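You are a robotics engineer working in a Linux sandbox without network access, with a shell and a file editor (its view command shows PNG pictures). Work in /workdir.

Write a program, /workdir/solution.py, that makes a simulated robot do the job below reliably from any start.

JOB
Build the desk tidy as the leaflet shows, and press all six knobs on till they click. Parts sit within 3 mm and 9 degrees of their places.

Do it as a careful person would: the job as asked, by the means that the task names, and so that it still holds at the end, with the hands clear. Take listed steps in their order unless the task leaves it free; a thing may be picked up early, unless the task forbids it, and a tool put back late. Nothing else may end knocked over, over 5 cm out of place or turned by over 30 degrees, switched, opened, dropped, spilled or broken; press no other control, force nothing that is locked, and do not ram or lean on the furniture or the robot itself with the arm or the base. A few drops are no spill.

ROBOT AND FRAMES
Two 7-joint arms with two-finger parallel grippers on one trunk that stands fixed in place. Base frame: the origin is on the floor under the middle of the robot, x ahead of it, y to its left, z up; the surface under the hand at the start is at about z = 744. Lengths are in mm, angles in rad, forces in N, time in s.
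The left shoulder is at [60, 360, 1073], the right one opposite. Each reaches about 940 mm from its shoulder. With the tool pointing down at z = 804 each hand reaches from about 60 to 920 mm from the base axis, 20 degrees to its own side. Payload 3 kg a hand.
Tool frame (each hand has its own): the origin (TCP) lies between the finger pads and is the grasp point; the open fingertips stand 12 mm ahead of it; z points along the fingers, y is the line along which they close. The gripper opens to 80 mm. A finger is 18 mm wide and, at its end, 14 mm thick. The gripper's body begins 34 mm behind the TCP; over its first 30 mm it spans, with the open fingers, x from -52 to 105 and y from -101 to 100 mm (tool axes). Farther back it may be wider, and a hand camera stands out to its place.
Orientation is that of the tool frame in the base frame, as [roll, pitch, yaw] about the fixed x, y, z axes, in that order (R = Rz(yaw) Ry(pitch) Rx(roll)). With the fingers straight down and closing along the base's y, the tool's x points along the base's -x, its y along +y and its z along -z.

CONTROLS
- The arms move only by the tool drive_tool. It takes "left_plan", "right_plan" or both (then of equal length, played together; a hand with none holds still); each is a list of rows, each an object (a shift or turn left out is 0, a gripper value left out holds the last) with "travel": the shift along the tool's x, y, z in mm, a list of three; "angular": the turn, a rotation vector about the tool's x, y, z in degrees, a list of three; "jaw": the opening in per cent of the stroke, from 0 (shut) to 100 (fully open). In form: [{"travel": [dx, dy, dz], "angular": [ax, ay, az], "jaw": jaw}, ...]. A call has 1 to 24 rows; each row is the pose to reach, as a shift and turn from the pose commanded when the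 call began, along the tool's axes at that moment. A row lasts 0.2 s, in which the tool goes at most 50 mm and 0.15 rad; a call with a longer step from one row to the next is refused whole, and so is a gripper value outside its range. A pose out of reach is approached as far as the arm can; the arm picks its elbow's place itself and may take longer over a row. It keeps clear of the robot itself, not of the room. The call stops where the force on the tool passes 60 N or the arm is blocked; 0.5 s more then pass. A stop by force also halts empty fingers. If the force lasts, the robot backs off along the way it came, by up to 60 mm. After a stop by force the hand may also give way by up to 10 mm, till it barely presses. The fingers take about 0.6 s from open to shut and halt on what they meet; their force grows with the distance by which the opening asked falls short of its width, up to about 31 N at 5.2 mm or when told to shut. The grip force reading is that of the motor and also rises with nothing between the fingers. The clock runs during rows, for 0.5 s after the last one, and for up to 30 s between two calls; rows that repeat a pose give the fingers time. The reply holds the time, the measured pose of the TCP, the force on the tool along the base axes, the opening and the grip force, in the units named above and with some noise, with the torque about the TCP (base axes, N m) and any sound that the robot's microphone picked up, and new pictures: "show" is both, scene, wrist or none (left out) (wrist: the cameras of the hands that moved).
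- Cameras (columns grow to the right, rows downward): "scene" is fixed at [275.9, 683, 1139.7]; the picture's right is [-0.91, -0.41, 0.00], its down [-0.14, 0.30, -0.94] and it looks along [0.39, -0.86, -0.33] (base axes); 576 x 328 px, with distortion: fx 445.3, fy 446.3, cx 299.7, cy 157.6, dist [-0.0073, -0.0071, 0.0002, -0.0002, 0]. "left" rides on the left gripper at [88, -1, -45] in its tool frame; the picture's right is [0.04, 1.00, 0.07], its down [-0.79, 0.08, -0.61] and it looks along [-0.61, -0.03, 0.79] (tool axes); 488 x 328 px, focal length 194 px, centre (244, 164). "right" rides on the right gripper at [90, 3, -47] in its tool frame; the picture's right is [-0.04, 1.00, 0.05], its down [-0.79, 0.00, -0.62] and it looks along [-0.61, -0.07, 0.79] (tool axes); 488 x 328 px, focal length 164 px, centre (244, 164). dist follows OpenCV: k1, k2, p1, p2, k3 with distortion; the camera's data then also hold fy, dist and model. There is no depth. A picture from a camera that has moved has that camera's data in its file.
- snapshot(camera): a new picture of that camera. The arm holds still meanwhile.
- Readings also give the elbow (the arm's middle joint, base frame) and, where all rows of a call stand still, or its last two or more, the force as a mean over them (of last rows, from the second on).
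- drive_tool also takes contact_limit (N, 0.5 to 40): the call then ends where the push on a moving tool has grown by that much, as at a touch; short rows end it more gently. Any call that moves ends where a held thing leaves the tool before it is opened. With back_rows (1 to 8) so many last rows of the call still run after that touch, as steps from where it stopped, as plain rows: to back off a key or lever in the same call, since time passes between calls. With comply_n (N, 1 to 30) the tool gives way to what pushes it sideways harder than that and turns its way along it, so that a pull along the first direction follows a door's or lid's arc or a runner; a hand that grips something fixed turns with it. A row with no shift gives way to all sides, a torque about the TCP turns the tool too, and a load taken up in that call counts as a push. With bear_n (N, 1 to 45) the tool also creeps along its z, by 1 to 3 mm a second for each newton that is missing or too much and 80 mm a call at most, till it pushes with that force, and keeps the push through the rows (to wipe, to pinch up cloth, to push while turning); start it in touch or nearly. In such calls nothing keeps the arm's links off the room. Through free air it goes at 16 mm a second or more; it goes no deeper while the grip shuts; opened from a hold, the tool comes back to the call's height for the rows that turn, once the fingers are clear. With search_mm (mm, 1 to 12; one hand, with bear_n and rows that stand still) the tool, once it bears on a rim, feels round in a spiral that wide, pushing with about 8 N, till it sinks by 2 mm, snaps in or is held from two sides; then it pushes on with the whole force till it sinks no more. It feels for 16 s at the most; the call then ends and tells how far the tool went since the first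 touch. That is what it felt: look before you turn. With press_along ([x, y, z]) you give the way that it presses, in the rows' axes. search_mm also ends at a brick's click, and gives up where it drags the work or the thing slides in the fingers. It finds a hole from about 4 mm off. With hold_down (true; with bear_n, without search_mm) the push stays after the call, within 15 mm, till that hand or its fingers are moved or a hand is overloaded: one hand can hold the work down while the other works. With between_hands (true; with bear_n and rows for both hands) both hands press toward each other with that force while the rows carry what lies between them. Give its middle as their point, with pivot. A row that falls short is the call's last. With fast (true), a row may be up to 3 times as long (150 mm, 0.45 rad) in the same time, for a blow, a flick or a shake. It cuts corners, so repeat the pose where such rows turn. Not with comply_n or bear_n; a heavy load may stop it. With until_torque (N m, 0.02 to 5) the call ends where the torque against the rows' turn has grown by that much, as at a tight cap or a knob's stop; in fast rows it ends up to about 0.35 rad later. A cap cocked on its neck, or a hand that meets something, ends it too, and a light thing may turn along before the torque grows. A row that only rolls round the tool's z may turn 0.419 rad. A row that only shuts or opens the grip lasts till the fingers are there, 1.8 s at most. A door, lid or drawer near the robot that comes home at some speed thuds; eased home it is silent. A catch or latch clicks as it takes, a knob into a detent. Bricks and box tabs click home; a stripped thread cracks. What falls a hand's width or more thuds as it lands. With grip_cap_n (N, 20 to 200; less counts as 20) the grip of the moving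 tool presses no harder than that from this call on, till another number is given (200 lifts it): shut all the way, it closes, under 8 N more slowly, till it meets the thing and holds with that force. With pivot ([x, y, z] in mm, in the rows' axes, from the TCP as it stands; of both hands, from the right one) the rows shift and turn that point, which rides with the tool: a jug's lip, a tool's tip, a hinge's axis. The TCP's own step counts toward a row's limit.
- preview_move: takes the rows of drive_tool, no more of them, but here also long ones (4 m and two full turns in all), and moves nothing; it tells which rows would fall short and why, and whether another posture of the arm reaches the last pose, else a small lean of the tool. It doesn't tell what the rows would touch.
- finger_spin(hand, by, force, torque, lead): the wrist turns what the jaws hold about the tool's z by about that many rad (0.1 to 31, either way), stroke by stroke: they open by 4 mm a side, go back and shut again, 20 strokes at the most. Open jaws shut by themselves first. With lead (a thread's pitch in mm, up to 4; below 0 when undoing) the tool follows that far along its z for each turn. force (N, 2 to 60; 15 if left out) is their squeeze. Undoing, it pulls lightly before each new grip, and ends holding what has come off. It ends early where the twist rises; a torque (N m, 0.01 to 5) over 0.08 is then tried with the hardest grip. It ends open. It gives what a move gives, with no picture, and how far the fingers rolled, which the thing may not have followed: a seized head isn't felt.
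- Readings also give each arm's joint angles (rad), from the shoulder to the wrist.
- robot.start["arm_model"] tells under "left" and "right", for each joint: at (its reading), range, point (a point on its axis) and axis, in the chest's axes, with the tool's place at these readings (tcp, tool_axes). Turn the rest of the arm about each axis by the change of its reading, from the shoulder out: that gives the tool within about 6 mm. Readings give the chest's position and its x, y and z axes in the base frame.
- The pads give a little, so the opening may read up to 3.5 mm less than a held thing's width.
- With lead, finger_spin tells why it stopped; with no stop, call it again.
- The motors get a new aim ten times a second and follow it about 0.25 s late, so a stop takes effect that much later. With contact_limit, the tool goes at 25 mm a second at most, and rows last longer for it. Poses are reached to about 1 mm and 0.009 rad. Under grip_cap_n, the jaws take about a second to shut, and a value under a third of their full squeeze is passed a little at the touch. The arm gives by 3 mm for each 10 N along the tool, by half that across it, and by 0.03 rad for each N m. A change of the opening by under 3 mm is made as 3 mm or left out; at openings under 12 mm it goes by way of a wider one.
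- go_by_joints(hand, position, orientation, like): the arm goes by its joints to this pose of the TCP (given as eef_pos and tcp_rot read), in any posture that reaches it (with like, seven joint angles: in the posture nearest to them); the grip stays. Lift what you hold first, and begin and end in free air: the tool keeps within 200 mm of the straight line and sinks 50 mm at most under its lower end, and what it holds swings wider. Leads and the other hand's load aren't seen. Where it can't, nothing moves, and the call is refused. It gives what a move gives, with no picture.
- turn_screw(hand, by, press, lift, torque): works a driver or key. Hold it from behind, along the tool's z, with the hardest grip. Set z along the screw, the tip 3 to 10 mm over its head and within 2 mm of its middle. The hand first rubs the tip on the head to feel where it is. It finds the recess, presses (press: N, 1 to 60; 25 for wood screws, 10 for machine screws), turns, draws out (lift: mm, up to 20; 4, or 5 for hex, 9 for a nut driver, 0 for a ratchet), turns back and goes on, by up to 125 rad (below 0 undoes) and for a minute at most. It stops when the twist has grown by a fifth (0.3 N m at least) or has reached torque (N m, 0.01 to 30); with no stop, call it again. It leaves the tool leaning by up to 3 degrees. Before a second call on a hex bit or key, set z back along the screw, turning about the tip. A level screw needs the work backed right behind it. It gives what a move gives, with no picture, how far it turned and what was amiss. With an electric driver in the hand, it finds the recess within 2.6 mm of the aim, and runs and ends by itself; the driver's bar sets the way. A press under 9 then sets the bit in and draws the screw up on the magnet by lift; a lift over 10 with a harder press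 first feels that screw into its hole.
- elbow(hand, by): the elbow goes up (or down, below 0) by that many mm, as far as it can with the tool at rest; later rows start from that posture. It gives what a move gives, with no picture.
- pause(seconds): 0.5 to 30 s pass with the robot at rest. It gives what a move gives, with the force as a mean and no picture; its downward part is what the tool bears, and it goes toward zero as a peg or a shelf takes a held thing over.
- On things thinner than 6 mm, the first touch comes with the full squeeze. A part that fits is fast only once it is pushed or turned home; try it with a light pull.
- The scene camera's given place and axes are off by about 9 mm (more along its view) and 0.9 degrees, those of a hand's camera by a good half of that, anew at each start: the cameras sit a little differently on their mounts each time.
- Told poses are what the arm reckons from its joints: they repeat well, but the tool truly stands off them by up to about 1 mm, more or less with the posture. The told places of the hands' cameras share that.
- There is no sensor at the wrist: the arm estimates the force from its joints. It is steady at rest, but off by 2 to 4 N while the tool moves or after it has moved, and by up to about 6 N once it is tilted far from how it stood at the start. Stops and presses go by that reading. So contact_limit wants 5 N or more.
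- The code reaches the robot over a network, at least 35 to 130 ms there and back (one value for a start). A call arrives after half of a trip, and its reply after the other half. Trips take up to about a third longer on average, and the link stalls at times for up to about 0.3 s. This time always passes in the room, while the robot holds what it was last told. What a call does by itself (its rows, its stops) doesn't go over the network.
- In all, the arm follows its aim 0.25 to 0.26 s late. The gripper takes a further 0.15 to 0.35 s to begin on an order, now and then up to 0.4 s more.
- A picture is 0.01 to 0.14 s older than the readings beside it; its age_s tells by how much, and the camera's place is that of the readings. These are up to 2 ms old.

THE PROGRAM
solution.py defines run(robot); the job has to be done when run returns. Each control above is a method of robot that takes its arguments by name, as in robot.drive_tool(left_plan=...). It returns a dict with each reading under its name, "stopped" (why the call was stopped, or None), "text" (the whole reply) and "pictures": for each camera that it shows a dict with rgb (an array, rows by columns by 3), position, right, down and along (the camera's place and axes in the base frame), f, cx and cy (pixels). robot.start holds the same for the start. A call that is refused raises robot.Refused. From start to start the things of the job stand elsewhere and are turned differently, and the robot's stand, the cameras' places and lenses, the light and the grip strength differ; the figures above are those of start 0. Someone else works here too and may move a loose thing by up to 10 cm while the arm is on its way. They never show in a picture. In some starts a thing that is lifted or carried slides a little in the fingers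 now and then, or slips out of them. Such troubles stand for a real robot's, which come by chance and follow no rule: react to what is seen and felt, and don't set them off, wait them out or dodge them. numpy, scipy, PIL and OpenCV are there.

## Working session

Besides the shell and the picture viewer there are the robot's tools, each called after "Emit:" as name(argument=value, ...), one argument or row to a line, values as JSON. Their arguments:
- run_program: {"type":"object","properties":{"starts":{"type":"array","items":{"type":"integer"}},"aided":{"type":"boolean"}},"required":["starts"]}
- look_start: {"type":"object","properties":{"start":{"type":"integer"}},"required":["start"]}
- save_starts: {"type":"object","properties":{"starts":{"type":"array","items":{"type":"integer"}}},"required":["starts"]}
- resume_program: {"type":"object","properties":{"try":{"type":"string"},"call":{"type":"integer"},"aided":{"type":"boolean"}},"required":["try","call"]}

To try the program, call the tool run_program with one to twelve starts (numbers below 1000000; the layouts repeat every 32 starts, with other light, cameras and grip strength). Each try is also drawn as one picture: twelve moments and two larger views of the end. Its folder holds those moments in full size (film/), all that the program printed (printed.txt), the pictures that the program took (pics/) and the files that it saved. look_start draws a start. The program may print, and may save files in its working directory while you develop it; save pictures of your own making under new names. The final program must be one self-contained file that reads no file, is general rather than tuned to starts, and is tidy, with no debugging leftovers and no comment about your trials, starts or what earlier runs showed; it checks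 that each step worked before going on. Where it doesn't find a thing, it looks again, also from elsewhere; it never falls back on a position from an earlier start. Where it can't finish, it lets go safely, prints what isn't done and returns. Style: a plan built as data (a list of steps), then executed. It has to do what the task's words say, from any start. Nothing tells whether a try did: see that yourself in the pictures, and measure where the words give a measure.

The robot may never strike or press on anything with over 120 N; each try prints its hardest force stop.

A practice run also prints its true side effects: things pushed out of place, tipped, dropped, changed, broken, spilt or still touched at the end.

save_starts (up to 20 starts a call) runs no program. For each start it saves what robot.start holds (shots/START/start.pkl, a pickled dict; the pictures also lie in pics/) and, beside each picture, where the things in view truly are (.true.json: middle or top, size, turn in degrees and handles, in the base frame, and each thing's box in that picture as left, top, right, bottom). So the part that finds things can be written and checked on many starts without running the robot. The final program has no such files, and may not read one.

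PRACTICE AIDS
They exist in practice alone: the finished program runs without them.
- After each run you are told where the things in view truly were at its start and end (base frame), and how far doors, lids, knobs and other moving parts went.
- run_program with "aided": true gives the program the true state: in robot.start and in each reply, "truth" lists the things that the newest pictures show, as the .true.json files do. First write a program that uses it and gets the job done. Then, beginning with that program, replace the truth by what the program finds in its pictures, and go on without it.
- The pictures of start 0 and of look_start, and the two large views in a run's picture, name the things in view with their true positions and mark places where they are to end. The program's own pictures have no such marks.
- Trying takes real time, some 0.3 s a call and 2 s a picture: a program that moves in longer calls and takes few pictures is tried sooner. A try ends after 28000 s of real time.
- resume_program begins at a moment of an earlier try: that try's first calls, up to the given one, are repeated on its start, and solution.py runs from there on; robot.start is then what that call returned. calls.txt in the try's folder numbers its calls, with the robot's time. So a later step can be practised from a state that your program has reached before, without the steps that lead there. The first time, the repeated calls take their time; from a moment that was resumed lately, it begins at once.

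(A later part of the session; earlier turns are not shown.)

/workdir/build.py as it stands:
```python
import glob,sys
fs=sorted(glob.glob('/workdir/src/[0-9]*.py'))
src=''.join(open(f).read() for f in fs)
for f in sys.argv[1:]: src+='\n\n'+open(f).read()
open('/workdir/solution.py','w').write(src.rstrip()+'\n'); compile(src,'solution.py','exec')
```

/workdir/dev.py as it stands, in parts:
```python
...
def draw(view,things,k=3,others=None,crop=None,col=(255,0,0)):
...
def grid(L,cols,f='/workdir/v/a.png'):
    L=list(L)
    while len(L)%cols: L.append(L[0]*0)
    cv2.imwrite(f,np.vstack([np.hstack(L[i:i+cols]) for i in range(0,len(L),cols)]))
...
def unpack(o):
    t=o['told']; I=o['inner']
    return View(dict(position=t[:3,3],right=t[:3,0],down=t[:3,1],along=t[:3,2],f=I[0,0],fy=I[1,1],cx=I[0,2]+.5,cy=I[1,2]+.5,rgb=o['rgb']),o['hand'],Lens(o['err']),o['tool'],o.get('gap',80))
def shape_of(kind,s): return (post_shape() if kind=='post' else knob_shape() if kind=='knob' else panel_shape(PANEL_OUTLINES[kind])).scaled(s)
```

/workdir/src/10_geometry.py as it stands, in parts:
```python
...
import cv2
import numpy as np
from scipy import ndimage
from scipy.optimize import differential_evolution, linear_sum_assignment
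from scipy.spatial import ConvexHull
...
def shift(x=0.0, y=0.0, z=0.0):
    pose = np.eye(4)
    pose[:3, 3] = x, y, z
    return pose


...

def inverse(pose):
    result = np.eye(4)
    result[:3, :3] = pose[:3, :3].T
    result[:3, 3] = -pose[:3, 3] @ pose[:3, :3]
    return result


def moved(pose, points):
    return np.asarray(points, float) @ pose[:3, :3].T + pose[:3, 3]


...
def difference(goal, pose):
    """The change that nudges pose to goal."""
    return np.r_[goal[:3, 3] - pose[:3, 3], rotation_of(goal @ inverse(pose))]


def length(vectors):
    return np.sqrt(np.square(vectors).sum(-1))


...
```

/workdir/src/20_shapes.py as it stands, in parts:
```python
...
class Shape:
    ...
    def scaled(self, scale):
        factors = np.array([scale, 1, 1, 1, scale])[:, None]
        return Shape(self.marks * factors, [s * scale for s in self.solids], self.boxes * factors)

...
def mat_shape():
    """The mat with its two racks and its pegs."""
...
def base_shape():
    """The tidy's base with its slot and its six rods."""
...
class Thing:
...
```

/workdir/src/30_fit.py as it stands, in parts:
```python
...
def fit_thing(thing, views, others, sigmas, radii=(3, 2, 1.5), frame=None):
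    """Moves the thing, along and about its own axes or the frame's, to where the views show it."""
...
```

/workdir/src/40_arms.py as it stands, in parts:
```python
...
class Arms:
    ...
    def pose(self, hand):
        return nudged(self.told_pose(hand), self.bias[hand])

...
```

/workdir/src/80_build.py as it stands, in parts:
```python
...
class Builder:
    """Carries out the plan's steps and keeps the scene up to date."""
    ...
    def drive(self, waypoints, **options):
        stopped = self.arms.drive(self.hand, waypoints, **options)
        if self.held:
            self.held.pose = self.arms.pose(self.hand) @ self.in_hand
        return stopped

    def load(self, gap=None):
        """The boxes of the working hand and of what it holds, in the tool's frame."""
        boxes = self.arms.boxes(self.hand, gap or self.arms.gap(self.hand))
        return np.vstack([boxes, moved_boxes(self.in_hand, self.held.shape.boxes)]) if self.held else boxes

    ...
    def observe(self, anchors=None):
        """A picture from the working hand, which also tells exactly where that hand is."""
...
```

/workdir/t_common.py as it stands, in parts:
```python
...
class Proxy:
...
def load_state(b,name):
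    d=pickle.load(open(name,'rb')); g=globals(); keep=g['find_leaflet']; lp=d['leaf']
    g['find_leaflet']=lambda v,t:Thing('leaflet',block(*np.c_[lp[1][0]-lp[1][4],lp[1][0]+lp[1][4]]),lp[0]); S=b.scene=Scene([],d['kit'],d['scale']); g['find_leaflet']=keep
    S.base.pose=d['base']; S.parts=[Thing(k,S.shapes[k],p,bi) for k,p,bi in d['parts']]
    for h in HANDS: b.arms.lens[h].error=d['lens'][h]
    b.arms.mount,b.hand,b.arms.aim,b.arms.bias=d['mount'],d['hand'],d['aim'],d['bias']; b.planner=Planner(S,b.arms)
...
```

Emit:
run_program(
  starts=[134],
  aided=true,
)

```text
start 134: the program ran to its end; ended at 480 s after 316 calls; force stops 0; side effects: tidy panel is still touched; picture: runs/012_start134/film.png
truly, at the start (base frame, mm): grooved post middle [501.0, -19.0, 782.0], turned -152.0 degrees; grooved post middle [516.0, 26.0, 782.0], turned 163.0 degrees; grooved post middle [735.0, 294.0, 782.0], turned 166.0 degrees; grooved post middle [563.0, -67.0, 782.0], turned -13.0 degrees; grooved post middle [719.0, -343.0, 772.0], turned 83.0 degrees; grooved post middle [752.0, -114.0, 782.0], turned 143.0 degrees; teal tidy panel middle [611.0, -182.0, 783.0], turned 94.0 degrees; teal tidy panel middle [585.0, 192.0, 783.0], turned 94.0 degrees; yellow tidy panel middle [525.0, 188.0, 782.0], turned -86.0 degrees; yellow tidy panel middle [670.0, -178.0, 782.0], turned 94.0 degrees; orange tidy panel middle [703.0, 201.0, 776.0], turned 94.0 degrees; purple divider middle [729.0, -174.0, 775.0], turned 94.0 degrees; pink tidy panel middle [552.0, -186.0, 769.0], turned 94.0 degrees; pink tidy panel middle [644.0, 196.0, 769.0], turned -86.0 degrees; raspberry knob middle [483.0, 87.0, 751.0], turned 158.0 degrees; raspberry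 knob middle [510.0, -234.0, 751.0], turned 47.0 degrees
truly, at the end (base frame, mm): grooved post middle [642.0, -62.0, 794.0], turned -177.0 degrees; grooved post middle [711.0, -58.0, 794.0], turned 94.0 degrees; grooved post middle [638.0, 7.0, 794.0], turned -86.0 degrees; grooved post middle [703.0, 81.0, 794.0], turned -177.0 degrees; grooved post middle [633.0, 76.0, 794.0], turned 4.0 degrees; grooved post middle [707.0, 12.0, 794.0], turned 4.0 degrees; teal tidy panel middle [709.0, -24.0, 792.0], turned 93.0 degrees; teal tidy panel middle [704.0, 46.0, 792.0], turned 93.0 degrees; yellow tidy panel middle [669.0, 78.0, 791.0], turned 3.0 degrees; yellow tidy panel middle [677.0, -60.0, 791.0], turned 3.0 degrees; orange tidy panel middle [700.0, 200.0, 776.0], turned 93.0 degrees; purple divider middle [678.0, -26.0, 784.0], turned 94.0 degrees; pink tidy panel middle [543.0, -186.0, 769.0], turned 93.0 degrees; pink tidy panel middle [641.0, 196.0, 769.0], turned -87.0 degrees; raspberry knob middle [480.0, 88.0, 751.0], turned 157.0 degrees; raspberry knob middle [503.0, -232.0, 751.0], turned 47.0 degrees
```

```bash
cd /workdir && python -c "
import pickle,numpy as np
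np.set_printoptions(precision=2,suppress=True,linewidth=200)
L=pickle.load(open('runs/012_start134/log.pkl','rb'))
last={}
for n,k,o in L:
    for h in ('left','right'):
        q=np.array(o.get(h+'_joint angles',[]))
        if len(q) and (h not in last or abs(q-last[h]).max()>0.5):
            last[h]=q; print(n,h[0],q,np.round(o[h+'_eef_pos']),np.round(o[h+'_elbow']))
"; cut -c1-130 runs/012_start134/printed.txt | grep -v '^\s*$' | sed -n '/STEP 6/,$p' | grep -v 'refit post'
```

```text
3 l [ 0.11  0.09  0.04  2.01 -0.    1.04  0.15] [ 625.  275. 1051.] [ 169.  345. 1380.]
3 r [0.17 0.04 0.07 2.09 0.06 1.27 0.21] [ 540. -231. 1030.] [ 152. -338. 1386.]
7 r [-0.13 -0.61 -0.27  2.72 -0.18  1.03 -0.27] [ 380. -500. 1040.] [ -58. -367. 1377.]
8 l [ 0.06  0.05 -0.    2.42  0.43  0.85  0.87] [513. 292. 920.] [ 158.  354. 1384.]
10 l [0.09 0.04 0.04 2.41 0.08 1.04 0.15] [472. 299. 919.] [ 153.  349. 1386.]
12 l [ 0.07  0.27  0.04  2.1  -0.26  1.07 -0.52] [580. 337. 920.] [ 223.  345. 1356.]
14 l [ 0.06  0.67 -0.02  1.46  0.04  1.2   0.1 ] [740. 330. 919.] [ 320.  347. 1270.]
16 l [-0.2   0.54  0.36  1.8  -0.45  0.75 -2.13] [734. 290. 914.] [ 290.  378. 1304.]
22 l [ 0.17  0.52  0.3   1.84 -0.2   0.81 -0.83] [640.  82. 895.] [ 277.  297. 1308.]
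24 l [ 0.41  0.5   0.04  1.85 -0.02  0.79  0.54] [640.  82. 895.] [ 263.  268. 1312.]
26 l [ 0.57  0.5  -0.13  1.85  0.09  0.8   1.51] [640.  82. 895.] [ 254.  248. 1311.]
28 l [0.2  0.53 0.1  1.8  0.63 1.07 0.95] [628. 100. 905.] [ 284.  306. 1305.]
30 l [0.28 0.41 0.18 1.91 0.23 1.37 0.43] [498.  90. 915.] [ 250.  290. 1330.]
32 l [ 0.38  0.33  0.25  2.09 -0.66  1.17 -0.64] [525. 133. 905.] [ 218.  275. 1346.]
34 l [ 0.15  0.63  0.12  1.55 -0.08  1.05  0.03] [721. 188. 915.] [ 308.  311. 1280.]
36 l [0.15 0.1  0.12 2.06 0.05 1.15 0.33] [ 569.  206. 1015.] [ 171.  332. 1379.]
38 l [-0.16 -0.61 -0.25  2.72 -0.16  1.02 -0.28] [ 380.  500. 1040.] [ -58.  361. 1378.]
39 r [ 0.08  0.18 -0.02  2.24  0.37  0.94  0.78] [ 558. -286.  920.] [ 198. -350. 1369.]
41 r [0.09 0.16 0.04 2.24 0.01 1.09 0.04] [ 519. -300.  919.] [ 190. -345. 1372.]
43 r [ 0.08  0.39  0.07  1.92 -0.31  1.1  -0.64] [ 631. -321.  920.] [ 254. -340. 1335.]
45 r [ 0.09  0.88  0.01  1.09 -0.    1.35  0.02] [ 789. -288.  920.] [ 354. -332. 1212.]
47 r [-0.16  0.68  0.4   1.58 -0.48  0.83 -2.24] [ 776. -249.  914.] [ 320. -369. 1270.]
53 r [ 0.18  0.58  0.32  1.75 -0.23  0.84 -0.95] [651. -58. 895.] [ 289. -291. 1295.]
55 r [ 0.41  0.55  0.07  1.76 -0.04  0.83  0.42] [650. -58. 895.] [ 273. -260. 1299.]
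57 r [ 0.58  0.55 -0.12  1.76  0.09  0.83  1.38] [651. -58. 895.] [ 263. -240. 1299.]
61 r [0.29 0.47 0.18 1.81 0.14 1.43 0.34] [513. -90. 915.] [ 262. -283. 1317.]
63 r [ 0.37  0.35  0.25  2.08 -0.74  1.11 -0.73] [ 546. -126.  905.] [ 222. -275. 1343.]
65 r [ 0.19  0.75  0.15  1.34 -0.13  1.14 -0.07] [ 748. -151.  914.] [ 329. -296. 1248.]
67 r [0.15 0.21 0.14 1.92 0.01 1.19 0.22] [ 601. -192. 1015.] [ 201. -326. 1365.]
69 r [ 0.04  0.84  0.42  1.37 -0.37  1.01 -1.97] [ 752. -113.  883.] [ 344. -316. 1228.]
77 r [ 0.43  0.77  0.1   1.26 -0.07  1.11  0.22] [715.   2. 943.] [ 309. -235. 1244.]
89 r [-0.06 -0.63 -0.34  2.72 -0.23  1.03 -0.23] [ 380. -500. 1039.] [ -64. -380. 1375.]
90 l [ 0.61  0.24 -0.03  2.2   0.01  0.71 -2.08] [523.  54. 916.] [ 188.  273. 1361.]
91 l [ 0.62  0.56  0.1   1.78 -0.07  0.81 -2.63] [562. -67. 883.] [ 249.  216. 1297.]
98 l [ 0.76  0.55 -0.3   1.65  0.2   0.97 -0.78] [655.  30. 943.] [ 245.  217. 1301.]
99 l [ 0.81  0.69 -0.51  1.54  0.37  1.02  0.27] [706.  83. 928.] [ 266.  203. 1272.]
110 l [ 0.39 -0.81 -0.75  2.69 -0.57  1.17  0.07] [ 378.  498. 1041.] [ -91.  483. 1335.]
111 r [ 0.62  0.41  0.09  2.04 -0.05  0.7  -0.53] [516.  26. 882.] [ 219. -238. 1331.]
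118 r [ 0.53  0.7  -0.12  1.42  0.09  1.03  0.31] [717. -55. 927.] [ 295. -235. 1262.]
134 r [ 0.05 -0.66 -0.45  2.72 -0.32  1.05 -0.15] [ 377. -499. 1040.] [ -74. -403. 1368.]
135 l [ 0.65  0.73 -0.66  1.67  0.54  0.93 -2.03] [733. 294. 882.] [ 297.  242. 1264.]
142 l [ 1.28  0.81 -0.94  1.63  0.72  1.09  0.21] [642.   9. 927.] [ 197.  128. 1257.]
182 l [ 2.08  0.7  -2.52  2.69  0.44  1.09 -0.78] [ 383.  502. 1040.] [  27.  202. 1357.]
183 r [ 0.32  0.58 -0.33  1.78  0.24  0.81 -1.58] [ 717. -343.  882.] [ 295. -310. 1294.]
190 r [ 0.96  0.73 -0.41  1.42  0.31  1.04  0.41] [635.  78. 925.] [ 241. -160. 1257.]
201 r [ 0.88  0.9  -0.11  1.19  0.1   1.06 -0.87] [584. 191. 882.] [ 257. -135. 1205.]
219 r [ 0.49  0.36 -0.18  2.12  0.09  0.67 -1.39] [ 609. -182.  883.] [ 232. -285. 1340.]
226 r [ 0.59  0.76 -0.14  1.36  0.11  1.03 -1.22] [712. -20. 912.] [ 296. -217. 1247.]
244 r [ 0.52  0.85  0.16  1.25 -0.14  1.05 -2.52] [670.  81. 896.] [ 306. -205. 1221.]
255 r [ 0.48  0.5  -0.2   1.9   0.14  0.75 -1.44] [ 666. -179.  882.] [ 265. -272. 1312.]
262 r [ 0.8   0.67 -0.41  1.63  0.31  0.91  0.21] [678. -57. 895.] [ 261. -201. 1275.]
273 r [ 0.39  0.65 -0.14  1.63  0.1   0.87 -1.42] [ 724. -174.  883.] [ 301. -273. 1275.]
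STEP 6 left teal back panel call 200
 pick right 1.6 [-30, 190, 73] lean0 hd89 -> [85, 35, 82] lean0 hd89
  #203 refit teal 1.00/27 [-0.44  0.38 -0.    1.14] bias [-0.25  0.12 -0.02]
  #205 refit teal 0.96/78 [ 0.27  0.35  0.   -0.62] bias [-0.36  0.24 -0.01]
  #209 hold 0.88/64 [ 0.07  0.05  0.04 -0.13 -0.04  0.  ]
  steer True [-0.19 -0.32 79.71] [-0.19  0.29 -0.27]
  lower True 60.8 [-0.18 -0.23 61.21] [1.5 2.  2. ]
  lower True -1.0 [-0.48 -0.06 -0.69] [2.3 0.2 2.1]
  #218 refit teal 0.91/11 [-0.22 -0.41 -0.63  0.53] bias [ 1.02  0.69 -0.76]
STEP 7 right teal back panel call 218
 pick right 1.6 [-30, -190, 73] lean0 hd90 -> [85, -35, 82] lean0 hd89
  #221 refit teal 1.00/30 [-0.23  0.27 -0.   -0.17] bias [ 0.35 -0.17  0.08]
  #223 refit teal 0.91/81 [-0.06 -0.15 -0.01  0.08] bias [ 0.13 -0.4  -0.13]
  #227 hold 0.85/62 [-0.3   0.05 -0.04 -0.09 -0.23  0.02]
  steer True [-0.02 -0.03 79.64] [ 0.18  0.19 -0.06]
  lower True 60.8 [ 0.39  0.23 60.74] [1.4 1.1 0.9]
  lower True -1.0 [-0.29 -0.77 -1.06] [ 1.  -0.5  1.6]
  #236 refit teal 0.89/9 [ 0.2  -0.42 -0.59 -0.03] bias [ 1.2   0.98 -0.83]
STEP 8 left yellow side panel call 236
 pick right 1.9 [-90, 190, 56] lean0 hd90 -> [50, 70, 65] lean0 hd179
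  #239 refit yellow 1.00/31 [-0.26 -0.24 -0.    0.11] bias [0.23 0.09 0.16]
  #241 refit yellow 0.99/73 [ 0.01  0.   -0.   -0.09] bias [-0.07 -0.01 -0.23]
  #245 hold 0.99/67 [-0.21 -0.15 -0.1  -0.02 -0.01 -0.11]
  steer True [-0.57  0.   80.07] [-0.32 -0.08  0.15]
  lower True 60.8 [-0.26 -0.13 60.43] [2.  1.3 1.3]
  lower True -1.0 [-0.9   0.11 -1.17] [2.  0.5 0.7]
  #254 refit yellow 1.00/1 [ 0.2   0.01 -0.26  0.  ] bias [ 0.96  1.25 -0.18]
STEP 9 right yellow side panel call 254
 pick right 1.9 [30, -190, 56] lean0 hd89 -> [50, -70, 65] lean0 hd0
  #257 refit yellow 0.97/29 [ 0.47  0.84  0.   -0.11] bias [ 1.4  -0.05 -0.09]
  #259 refit yellow 0.93/104 [-0.01 -1.   -0.01  0.17] bias [ 1.05 -0.44  0.13]
  #263 hold 0.84/64 [-0.38  0.05 -0.18 -0.1   0.08 -0.09]
  steer True [-0.17  0.16 79.77] [ 0.05 -0.15  0.13]
  lower True 60.8 [ 0.27  0.43 60.97] [1.7 1.6 2.6]
  lower True -1.0 [ 0.86 -0.42 -0.23] [0.8 1.  1.1]
  #272 refit yellow 1.00/11 [-0.18 -0.13 -0.34 -0.06] bias [ 2.09  0.83 -0.45]
STEP 10 purple divider call 272
 pick right 3.0 [90, -190, 64] lean0 hd89 -> [50, -35, 65] lean0 hd89
  #275 refit purple 0.86/29 [-2.69 -0.39  0.    0.12] bias [3.01 0.18 0.03]
  #277 refit purple 0.71/101 [-0.52  0.08 -0.    0.93] bias [1.82 0.01 0.04]
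  #281 hold 0.77/26 [-0.22  0.12 -0.17 -0.03  0.04  0.14]
  steer True [0.1  0.53 9.7 ] [-0.09 -0.32 -0.31]
    #286 {'stopped': "stopped in row 3 (right hand): contact"}
  lower False 4.0 [-0.14  0.04  7.9 ] [1.2 0.3 1. ]
  steer True [0.18 0.27 9.1 ] [-0.09 -0.32 -0.31]
    #291 {'stopped': "stopped in row 3 (right hand): contact"}
  lower False 4.0 [ 1.05 -0.15  8.  ] [2.4 0.9 0.8]
  steer True [-0.04  0.08  9.5 ] [-0.09 -0.32 -0.31]
    #296 {'stopped': "stopped in row 3 (right hand): contact"}
  lower False 4.0 [-0.74  0.2   7.81] [2.7 1.5 1.3]
  steer True [-0.54  0.67  9.3 ] [-0.09 -0.32 -0.31]
    #301 {'stopped': "stopped in row 3 (right hand): contact"}
  lower False 4.0 [-0.2   0.55  7.8 ] [1.4 1.2 2.7]
  steer True [-0.5  -0.13  9.8 ] [-0.09 -0.32 -0.31]
    #306 {'stopped': "stopped in row 3 (right hand): contact"}
  lower False 4.0 [-0.32 -1.05  7.9 ] [1.  1.5 1.4]
  steer True [-0.17 -0.34  9.11] [-0.1  -0.2  -0.31]
    #311 {'stopped': "stopped in row 3 (right hand): contact"}
  lower False 4.0 [ 1.51 -0.78  8.  ] [1.8 1.8 1.5]
  steer True [ 0.35 -0.09  9.5 ] [-0.09 -0.32 -0.31]
    #316 {'stopped': "stopped in row 3 (right hand): contact"}
  lower False 4.0 [-0.97 -0.3   7.9 ] [ 2.  -0.4  2.2]
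TROUBLE it does not go in
```

```bash
cd /workdir && cat > m21.py <<'E'
from dev import *
run=sys.argv[1]
W=pickle.load(open(run+'/views.pkl','rb')); st=pickle.load(open(sorted(glob.glob(run+'/state_0_*'))[0],'rb'))
L={n:o for n,k,o in pickle.load(open(run+'/log.pkl','rb'))} if glob.glob(run+'/log.pkl') else {}
s=st['scale']; kit=Thing('kit',(mat_shape()+base_shape()).scaled(s),st['kit'])
for n,p,parts,T in W:
    v=unpack(p); D=kit.pose@inverse(st['kit'])
    oth=[Thing(k,shape_of(k,s),q if h else D@q) for k,q,b,h in parts]
    f=fit_thing(kit,[v],oth,(3,3,1,.001,.001,.02),(4,3,2,1.5))
    d=difference(kit.pose,st['kit']); d[3:]=np.degrees(d[3:])
    pk=[np.round(t['middle'],1)[:2].tolist() for t in T if 'pink' in str(t.get('name',t))[:40]]
    print(n,L.get(n-1,{}).get('t'),v.hand[0],'%.2f/%d'%(f.agreement,f.count),d[[0,1,2,5]],pk)
E
python m21.py runs/012_start134
```

```text
Traceback (most recent call last):
  File "/workdir/m21.py", line 11, in <module>
    pk=[np.round(t['middle'],1)[:2].tolist() for t in T if 'pink' in str(t.get('name',t))[:40]]
                 ~^^^^^^^^^^
KeyError: 'middle'
```

```bash
cd /workdir && python -c "
import pickle
W=pickle.load(open('runs/012_start134/views.pkl','rb')); print(W[5][3][:2])"; cat kits.py | head -20
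```

```text
[{'name': 'grooved post', 'centre': [501.0, -19.0, 782.0], 'size': [22.0, 22.0, 79.0], 'yaw': -152.0, 'tilt': 0, 'foot_top_z': [743.0, 821.0]}, {'name': 'grooved post', 'centre': [516.0, 26.0, 782.0], 'size': [22.0, 22.0, 79.0], 'yaw': 163.0, 'tilt': 0, 'foot_top_z': [743.0, 821.0]}]
import json,numpy as np
def truth(s):
    th={}
    for c in ['scene','left','right']:
        for t in json.load(open(f'/workdir/shots/{s}/pics/000_{c}.true.json'))['things']: th[(t['name'],tuple(t['centre']))]=t
    return list(th.values())
def kit(T):
    P=np.array([t['centre'][:2] for t in T if 'panel' in t['name'] or 'divider' in t['name']])
    c=P.mean(0); u=np.linalg.svd(P-c)[2][0]; u*=np.sign(u[1]); yaw=np.arctan2(-u[0],u[1])
    L=(P-c)@np.array([[np.cos(yaw),-np.sin(yaw)],[np.sin(yaw),np.cos(yaw)]])
    return c,yaw,L
if __name__=='__main__':
  for s in range(32):
    T=truth(s); c,yaw,L=kit(T)
    R=np.array([[np.cos(yaw),-np.sin(yaw)],[np.sin(yaw),np.cos(yaw)]])
    sc=np.abs(L[:,1]).mean()/177.5
    d=lambda p,y:int(np.hypot(*(c+R@np.array(p)*sc-[60,y])))
    print(s,c.round(),round(np.degrees(yaw),1),np.abs(L[:,1]).mean().round(1),np.abs(L[:,0]).mean().round(1),[t['size'][2] for t in T if 'post' in t['name']][0],'backrods L',[d([66,y],360) for y in(64,0,-64)],'R',[d([66,y],-360) for y in(64,0,-64)],'Lrack L',[d([x,177],360) for x in(-84,84)],'R',d([-84,177],-360),'Rrack R',[d([x,-177],-360) for x in(-84,84)],'L',d([-84,-177],360))
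```

```bash
cd /workdir && sed -i "s/t\['middle'\]/t['centre']/" m21.py && python m21.py runs/012_start134
```

```text
72 117.5 r 0.96/431 [ 0.07 -0.02 -0.05  0.03] [[552.0, -186.0], [644.0, 196.0]]
74 119.0 r 0.98/364 [ 0.09 -0.02 -0.06  0.03] [[552.0, -186.0], [644.0, 196.0]]
79 129.5 r 0.97/389 [ 0.03 -0.04  0.16 -0.01] [[552.0, -186.0], [644.0, 196.0]]
88 142.3 r 0.98/358 [ 0.02  0.08  0.25 -0.02] [[552.0, -186.0], [644.0, 196.0]]
93 157.1 l 1.00/273 [ 0.07 -0.07 -0.03 -0.05] [[552.0, -186.0], [644.0, 196.0]]
95 158.5 l 0.97/227 [ 0.07 -0.2  -0.14 -0.11] [[552.0, -186.0], [644.0, 196.0]]
100 170.5 l 0.95/391 [-0.    0.28  0.38 -0.03] [[552.0, -186.0], [644.0, 196.0]]
109 182.9 l 0.99/295 [-0.05  0.6   0.48 -0.08] [[552.0, -186.0], [644.0, 196.0]]
113 193.4 r 0.97/325 [-0.1  -0.03  0.08  0.05] [[552.0, -186.0], [644.0, 196.0]]
115 194.9 r 0.98/234 [-0.19 -0.1   0.06  0.09] [[552.0, -186.0], [644.0, 196.0]]
119 203.2 r 0.98/323 [0.03 0.05 0.42 0.03] [[552.0, -186.0], [644.0, 196.0]]
133 221.9 r 0.99/230 [ 0.05 -0.1   0.16  0.07] [[552.0, -186.0], [644.0, 196.0]]
137 232.7 l 0.98/179 [ 0.18 -0.07 -0.05 -0.1 ] [[552.0, -186.0], [644.0, 196.0]]
139 234.2 l 0.98/110 [0.82 0.14 0.03 0.17] [[552.0, -186.0], [644.0, 196.0]]
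144 243.9 l 0.99/374 [-0.1   0.16  0.47  0.06] [[552.0, -186.0], [644.0, 196.0]]
163 268.9 l 0.97/364 [-0.11  0.19  0.16  0.02] [[552.0, -186.0], [644.0, 196.0]]
166 272.9 l 0.95/344 [-0.13 -0.04  0.04 -0.01] [[552.0, -186.0], [644.0, 196.0]]
168 274.4 l 0.96/270 [-0.01  0.04 -0.06  0.02] [[552.0, -186.0], [644.0, 196.0]]
172 281.0 l 0.98/322 [-0.04  0.05  0.21  0.07] [[552.0, -186.0], [644.0, 196.0]]
181 293.6 l 0.98/271 [0.19 0.15 0.   0.17] [[552.0, -186.0], [644.0, 196.0]]
185 304.2 r 0.95/200 [ 0.16  0.16  0.08 -0.06] [[552.0, -186.0], [644.0, 196.0]]
187 305.7 r 0.96/157 [ 0.16 -0.45  0.26 -0.01] [[552.0, -186.0], [644.0, 196.0]]
191 314.1 r 0.97/294 [ 0.31  0.23 -0.11 -0.  ] [[552.0, -186.0], [644.0, 196.0]]
200 326.6 r 1.00/200 [ 0.24  0.56 -0.08 -0.05] [[552.0, -186.0], [644.0, 196.0]]
203 332.5 r 0.99/153 [-0.08 -0.05  0.13 -0.03] [[552.0, -186.0], [644.0, 196.0]]
205 333.9 r 0.98/120 [ 0.08 -0.02 -0.09  0.02] [[552.0, -186.0], [644.0, 196.0]]
209 340.9 r 0.96/167 [ 0.32  0.34 -0.41  0.03] [[552.0, -186.0], [643.0, 196.0]]
218 352.7 r 0.99/135 [ 0.53  0.26 -0.86 -0.04] [[552.0, -186.0], [643.0, 196.0]]
221 357.4 r 0.96/189 [-0.02  3.64 -1.6  -0.08] [[552.0, -186.0], [643.0, 196.0]]
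223 358.9 r 0.69/174 [ 0.1   4.84 -2.72 -0.28] [[552.0, -186.0], [643.0, 196.0]]
227 365.7 r 0.46/181 [-1.07  6.71 -6.08  0.33] [[551.0, -186.0], [643.0, 196.0]]
236 377.5 r 0.25/146 [-2.35  6.19 -5.12  0.85] [[551.0, -186.0], [643.0, 196.0]]
239 382.4 r 0.31/88 [-0.5  -0.92 -5.82  1.01] [[551.0, -186.0], [643.0, 196.0]]
241 384.1 r 0.00/43 [-0.5  -0.92 -5.82  1.01] [[551.0, -186.0], [643.0, 196.0]]
245 392.5 r 0.00/20 [-0.5  -0.92 -5.82  1.01] [[551.0, -186.0], [643.0, 196.0]]
254 404.6 r 0.00/0 [-0.5  -0.92 -5.82  1.01] [[551.0, -186.0], [643.0, 196.0]]Traceback (most recent call last):
  File "/workdir/m21.py", line 10, in <module>
    d=difference(kit.pose,st['kit']); d[3:]=np.degrees(d[3:])
  File "/workdir/src/10_geometry.py", line 71, in difference
    return np.r_[goal[:3, 3] - pose[:3, 3], rotation_of(goal @ inverse(pose))]
                                            ~~~~~~~~~~~^^^^^^^^^^^^^^^^^^^^^^
  File "/workdir/src/10_geometry.py", line 66, in rotation_of
    return Rotation.from_matrix(pose[:3, :3]).as_rotvec()
           ~~~~~~~~~~~~~~~~~~~~^^^^^^^^^^^^^^
  File "scipy/spatial/transform/_rotation.pyx", line 1143, in scipy.spatial.transform._rotation.Rotation.from_matrix
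ValueError: Non-positive determinant (left-handed or null coordinate frame) in rotation matrix 0: [[ 2.74e+40 -1.36e+41 -1.34e+40]
 [-1.25e+41  6.21e+41  6.08e+40]
 [-1.18e+40  5.84e+40  5.72e+39]].
```

```bash
cd /workdir && python - <<'E'
s=open('src/10_geometry.py').read()
a=s.index('def inverse(pose):'); b=s.index('def moved(pose')
s=s[:a]+s[b:]
s=s.replace("import numpy as np\n","import numpy as np\nfrom numpy.linalg import inv as inverse\n")
open('src/10_geometry.py','w').write(s)
E
python m21.py runs/012_start134 | tail -22; python m21.py runs/010_start134 | tail -26
```

```text
187 305.7 r 0.96/157 [ 0.16 -0.45  0.26 -0.01] [[552.0, -186.0], [644.0, 196.0]]
191 314.1 r 0.97/294 [ 0.31  0.23 -0.11 -0.  ] [[552.0, -186.0], [644.0, 196.0]]
200 326.6 r 1.00/200 [ 0.23  0.56 -0.07 -0.05] [[552.0, -186.0], [644.0, 196.0]]
203 332.5 r 0.99/153 [-0.09 -0.03  0.15 -0.03] [[552.0, -186.0], [644.0, 196.0]]
205 333.9 r 0.98/120 [ 0.07  0.04 -0.05  0.02] [[552.0, -186.0], [644.0, 196.0]]
209 340.9 r 0.96/167 [ 0.37  0.46 -0.27  0.04] [[552.0, -186.0], [643.0, 196.0]]
218 352.7 r 0.97/135 [ 0.67  0.53 -0.54 -0.06] [[552.0, -186.0], [643.0, 196.0]]
221 357.4 r 0.97/186 [ 0.3   0.11 -0.06 -0.06] [[552.0, -186.0], [643.0, 196.0]]
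223 358.9 r 0.98/170 [ 0.24  0.15 -0.07 -0.07] [[552.0, -186.0], [643.0, 196.0]]
227 365.7 r 0.96/162 [ 0.34  0.59 -0.69  0.05] [[551.0, -186.0], [643.0, 196.0]]
236 377.5 r 0.96/136 [ 0.78  0.29 -0.89 -0.05] [[551.0, -186.0], [643.0, 196.0]]
239 382.4 r 1.00/131 [ 0.01  0.12 -0.27  0.03] [[551.0, -186.0], [643.0, 196.0]]
241 384.1 r 1.00/110 [-0.03  0.19 -0.33  0.04] [[551.0, -186.0], [643.0, 196.0]]
245 392.5 r 0.95/290 [ 0.69  0.31 -0.19  0.1 ] [[551.0, -186.0], [643.0, 196.0]]
254 404.6 r 0.98/232 [0.57 0.38 0.49 0.1 ] [[551.0, -186.0], [643.0, 196.0]]
257 410.7 r 0.99/199 [ 0.26  0.07 -0.22 -0.07] [[551.0, -186.0], [643.0, 196.0]]
259 412.4 r 0.97/152 [ 0.24 -0.08 -0.02 -0.11] [[551.0, -186.0], [643.0, 196.0]]
263 421.0 r 0.99/153 [0.26 0.24 0.02 0.09] [[550.0, -186.0], [643.0, 196.0]]
272 433.2 r 0.98/126 [ 0.34  0.24 -0.32  0.08] [[550.0, -186.0], [643.0, 196.0]]
275 439.1 r 0.99/238 [ 0.28  0.05  0.03 -0.11] [[550.0, -186.0], [643.0, 196.0]]
277 440.6 r 0.98/185 [ 0.02  0.23 -0.19 -0.16] [[550.0, -186.0], [643.0, 196.0]]
281 447.8 r 0.87/106 [-1.3   0.03  0.63 -0.43] [[543.0, -186.0], [641.0, 196.0]]
176 None r 0.99/294 [0.06 0.26 0.06 0.01] [[552.0, -186.0], [644.0, 196.0]]
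185 None r 0.97/201 [-0.15  0.61 -0.06  0.02] [[552.0, -186.0], [644.0, 196.0]]
188 None r 0.98/186 [ 0.33  0.04 -0.32 -0.11] [[552.0, -186.0], [644.0, 196.0]]
190 None r 0.97/171 [ 0.39  0.13 -0.23 -0.14] [[552.0, -186.0], [644.0, 196.0]]
194 None r 0.98/169 [ 0.18  0.11  0.07 -0.  ] [[551.0, -186.0], [643.0, 196.0]]
204 None r 0.95/131 [ 0.62  0.23 -0.39 -0.22] [[551.0, -186.0], [643.0, 196.0]]
207 None r 0.99/145 [-0.03 -0.12  0.09 -0.05] [[551.0, -186.0], [643.0, 196.0]]
209 None r 0.96/125 [ 0.05 -0.08  0.05 -0.03] [[551.0, -186.0], [643.0, 196.0]]
213 None r 0.98/183 [ 0.33 -0.21 -0.06 -0.02] [[551.0, -186.0], [643.0, 196.0]]
222 None r 0.97/139 [ 0.67 -0.36 -0.42 -0.02] [[551.0, -186.0], [643.0, 196.0]]
225 None r 1.00/131 [-0.12  0.05 -0.15 -0.01] [[551.0, -186.0], [643.0, 196.0]]
227 None r 0.99/110 [-0.09  0.11 -0.22  0.  ] [[551.0, -186.0], [643.0, 196.0]]
231 None r 0.96/297 [ 0.7   0.37  0.03 -0.09] [[551.0, -186.0], [643.0, 196.0]]
241 None r 0.95/233 [ 1.14  0.69 -0.24 -0.07] [[551.0, -186.0], [643.0, 196.0]]
244 None r 0.99/201 [ 0.08  0.06 -0.27 -0.09] [[551.0, -186.0], [643.0, 196.0]]
246 None r 0.99/151 [ 0.08 -0.07 -0.02 -0.09] [[551.0, -186.0], [643.0, 196.0]]
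250 None r 0.97/149 [ 0.12 -0.15 -0.25 -0.07] [[550.0, -186.0], [643.0, 196.0]]
259 None r 0.98/128 [-0.13 -0.04 -0.4  -0.22] [[550.0, -186.0], [643.0, 196.0]]
262 None r 0.99/249 [-0.06  0.07 -0.26 -0.09] [[550.0, -186.0], [643.0, 196.0]]
264 None r 0.97/190 [-0.03  0.13 -0.13 -0.03] [[550.0, -186.0], [643.0, 196.0]]
268 None r 0.98/102 [ 0.27  0.49 -0.8  -0.29] [[550.0, -186.0], [643.0, 196.0]]
287 None r 0.99/114 [-0.18  0.36 -0.62 -0.22] [[550.0, -186.0], [643.0, 196.0]]
291 None l 1.00/223 [-0.42 -0.27 -0.58 -0.07] [[550.0, -186.0], [643.0, 196.0]]
293 None l 0.96/165 [-0.37 -0.27 -0.37 -0.07] [[550.0, -186.0], [643.0, 196.0]]
297 None l 0.99/193 [ 0.23  0.02 -0.16 -0.13] [[550.0, -186.0], [643.0, 196.0]]
306 None l 0.97/162 [ 0.03  0.27 -0.39 -0.01] [[550.0, -186.0], [643.0, 196.0]]
```

```bash
cd /workdir && cat > m22.py <<'E'
from dev import *
run=sys.argv[1]; kind=sys.argv[2]; calls=list(map(int,sys.argv[3:]))
W=pickle.load(open(run+'/views.pkl','rb')); st=pickle.load(open(sorted(glob.glob(run+'/state_*'))[0],'rb')); s=st['scale']; O=[]
for n,p,parts,T in W:
    if n in calls:
        v=unpack(p); oth=[Thing(k,shape_of(k,s),q) for k,q,b,h in parts]
        t=min((o for o in oth if o.kind==kind),key=lambda o:length(o.position-v.tool[:3,3]))
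        print(n,t.middle,[(x['centre'],x['yaw'],x['tilt']) for x in T or [] if kind in x['name']],v.tool[:3,3])
        O.append(draw(v,[t],k=4,others=oth,crop=400))
grid(O,len(O))
E
python m22.py runs/012_start134 purple 275 277 281; python -c "
import pickle
for n,k,o in pickle.load(open('runs/012_start134/log.pkl','rb')):
    if 273<=n<=281 and 'right_eef_pos' in o: print(n,o['t'],o['right_eef_pos'],o['right_ft_force'],o['right_finger_gap'])"
```

```text
275 [ 729.98 -173.48  774.87] [([726.0, -174.0, 775.0], 94.0, 3)] [ 727.41 -174.02  882.93]
277 [ 727.28 -173.87  774.87] [([726.0, -174.0, 775.0], 94.0, 3)] [ 723.62 -174.29  830.54]
281 [675.65 -23.1  794.9 ] [([675.0, -24.0, 796.0], 94.0, 0)] [675.51 -23.43 825.88]
273 438.0 [724.4, -174.2, 882.9] [2.6, 0.7, 1.1] 9.9
274 439.1 [724.4, -174.2, 882.9] [2.6, 0.7, 1.0] 18.0
276 440.6 [721.8, -174.3, 830.5] [3.1, 1.3, 1.4] 18.0
278 442.7 [721.9, -174.2, 805.2] [2.9, -0.8, 1.4] 18.0
279 444.1 [722.4, -174.4, 805.8] [5.2, -0.8, 1.9] 3.1
280 447.8 [674.7, -23.9, 825.8] [1.2, -0.2, 0.8] 3.1
```

View /workdir/v/a.png

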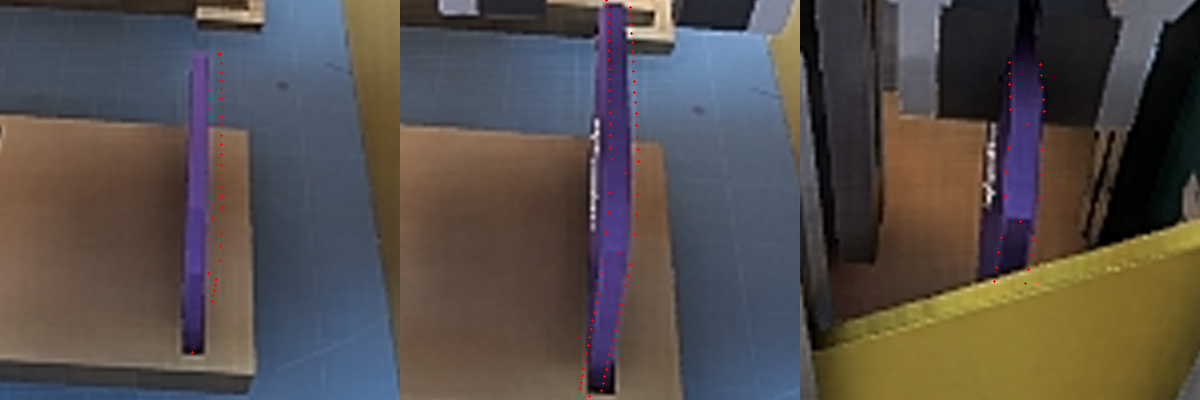

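```bash
cd /workdir
cat > t_elbow.py <<'E'
def run(robot):
    r=Proxy(robot); b=Builder(r); load_state(b,'/workdir/runs/010_start134/state_12_306.pkl')
    def show(o): print(o['t'],o['left_joint angles'],o['left_eef_pos'],o['left_tcp_rot'],o['left_elbow'])
    b.drive([shift(z=60)@b.arms.aim['left']]); show(b.arms.reading)
    for by in (100,200,100):
        try: o=r.elbow(hand='left',by=by); show(o)
        except r.Refused as e: print('refused',e)
    for like in ([0.5,0.6,0,1.6,0,1,0.5],[1.2,0.7,-0.9,1.6,0.7,1,0.2]):
        try: o=r.go_by_joints(hand='left',position=o['left_eef_pos'],orientation=o['left_tcp_rot'],like=like); show(o)
        except r.Refused as e: print('refused',e)
    for by in (100,20,100):
        try: o=r.elbow(hand='left',by=by); show(o)
        except r.Refused as e: print('refused',e)
    print(' '*2500)
E
python build.py t_common.py t_elbow.py
```

```text
(no output)
```

Emit:
resume_program(
  try="runs/010_start134",
  call=306,
)

```text
start 134: the program ran to its end; ended at 498 s after 9 calls; force stops 0; side effects: none; picture: runs/013_start134/film.png
truly, at the start (base frame, mm): grooved post middle [501.0, -19.0, 782.0], turned -152.0 degrees; grooved post middle [516.0, 26.0, 782.0], turned 163.0 degrees; grooved post middle [735.0, 294.0, 782.0], turned 166.0 degrees; grooved post middle [563.0, -67.0, 782.0], turned -13.0 degrees; grooved post middle [719.0, -343.0, 772.0], turned 83.0 degrees; grooved post middle [752.0, -114.0, 782.0], turned 143.0 degrees; teal tidy panel middle [611.0, -182.0, 783.0], turned 94.0 degrees; teal tidy panel middle [585.0, 192.0, 783.0], turned 94.0 degrees; yellow tidy panel middle [525.0, 188.0, 782.0], turned -86.0 degrees; yellow tidy panel middle [670.0, -178.0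, 782.0], turned 94.0 degrees; orange tidy panel middle [703.0, 201.0, 776.0], turned 94.0 degrees; purple divider middle [729.0, -174.0, 775.0], turned 94.0 degrees; pink tidy panel middle [552.0, -186.0, 769.0], turned 94.0 degrees; pink tidy panel middle [644.0, 196.0, 769.0], turned -86.0 degrees; raspberry knob middle [483.0, 87.0, 751.0], turned 158.0 degrees; raspberry knob middle [510.0, -234.0, 751.0], turned 47.0 degrees
truly, at the end (base frame, mm): grooved post middle [646.0, -61.0, 794.0], turned -176.0 degrees; grooved post middle [715.0, -57.0, 794.0], turned 94.0 degrees; grooved post middle [641.0, 7.0, 794.0], turned -89.0 degrees; grooved post middle [705.0, 82.0, 794.0], turned -180.0 degrees; grooved post middle [636.0, 77.0, 794.0], turned 4.0 degrees; grooved post middle [711.0, 12.0, 794.0], turned 4.0 degrees; teal tidy panel middle [708.0, 47.0, 792.0], turned 94.0 degrees; teal tidy panel middle [713.0, -23.0, 792.0], turned 94.0 degrees; yellow tidy panel middle [671.0, 80.0, 791.0], turned 5.0 degrees; yellow tidy panel middle [682.0, -59.0, 791.0], turned 4.0 degrees; orange tidy panel middle [677.0, 10.0, 785.0], turned -176.0 degrees; purple divider middle [678.0, -25.0, 775.0], turned 94.0 degrees; pink tidy panel middle [550.0, -186.0, 769.0], turned 94.0 degrees; pink tidy panel middle [643.0, 196.0, 769.0], turned -86.0 degrees; raspberry knob middle [482.0, 87.0, 751.0], turned 157.0 degrees; raspberry knob middle [508.0, -233.0, 751.0], turned 47.0 degrees
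```

```bash
cd /workdir && cat > lastlog.sh <<'E'
#!/bin/bash
d=${1:-$(ls -d runs/* | tail -1)}; echo $d; grep -v '^\s*$' $d/printed.txt | cut -c1-${2:-220}
E
chmod +x lastlog.sh; ./lastlog.sh
```

```text
runs/013_start134
484.4 [2.826, -1.185, -1.84, 1.45, -1.15, 1.368, 1.112] [675.4, 10.4, 921.3] [-3.141, 0.003, -3.068] [370.9, 378.1, 1171.1]
    #2 {'left hand out of reach, approached as far as the arm can': 'row 1'}
485.4 [2.848, -1.115, -1.92, 1.457, -1.063, 1.311, 1.087] [675.5, 10.3, 921.2] [-3.141, 0.003, -3.068] [366.0, 371.2, 1187.0]
    #3 {'left hand out of reach, approached as far as the arm can': 'row 1'}
486.3 [2.848, -1.115, -1.92, 1.457, -1.063, 1.311, 1.089] [675.5, 10.4, 921.1] [-3.141, 0.003, -3.068] [366.0, 371.2, 1187.0]
    #4 {'left hand out of reach, approached as far as the arm can': 'row 1'}
487.1 [2.848, -1.115, -1.92, 1.457, -1.063, 1.311, 1.089] [675.5, 10.4, 921.1] [-3.141, 0.003, -3.068] [366.0, 371.2, 1187.0]
492.7 [0.531, 0.642, -0.017, 1.529, 0.01, 0.967, 0.583] [675.3, 10.7, 921.6] [-3.14, 0.005, -3.07] [281.1, 232.0, 1277.2]
494.7 [1.11, 0.82, -0.789, 1.494, 0.625, 1.089, 0.258] [675.4, 10.4, 921.2] [-3.142, 0.002, -3.07] [233.1, 143.1, 1246.2]
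    #7 {'left hand out of reach, approached as far as the arm can': 'row 1'}
496.1 [0.806, 0.677, -0.365, 1.518, 0.267, 0.995, 0.442] [675.4, 10.9, 922.2] [-3.142, 0.002, -3.07] [260.0, 193.9, 1271.1]
496.9 [0.806, 0.677, -0.365, 1.518, 0.269, 0.995, 0.44] [675.2, 10.7, 921.8] [-3.142, 0.002, -3.07] [260.0, 193.9, 1271.1]
    #9 {'left hand out of reach, approached as far as the arm can': 'row 1'}
497.8 [0.806, 0.677, -0.365, 1.518, 0.269, 0.995, 0.44] [675.2, 10.7, 921.8] [-3.142, 0.002, -3.07] [260.0, 193.9, 1271.1]
```

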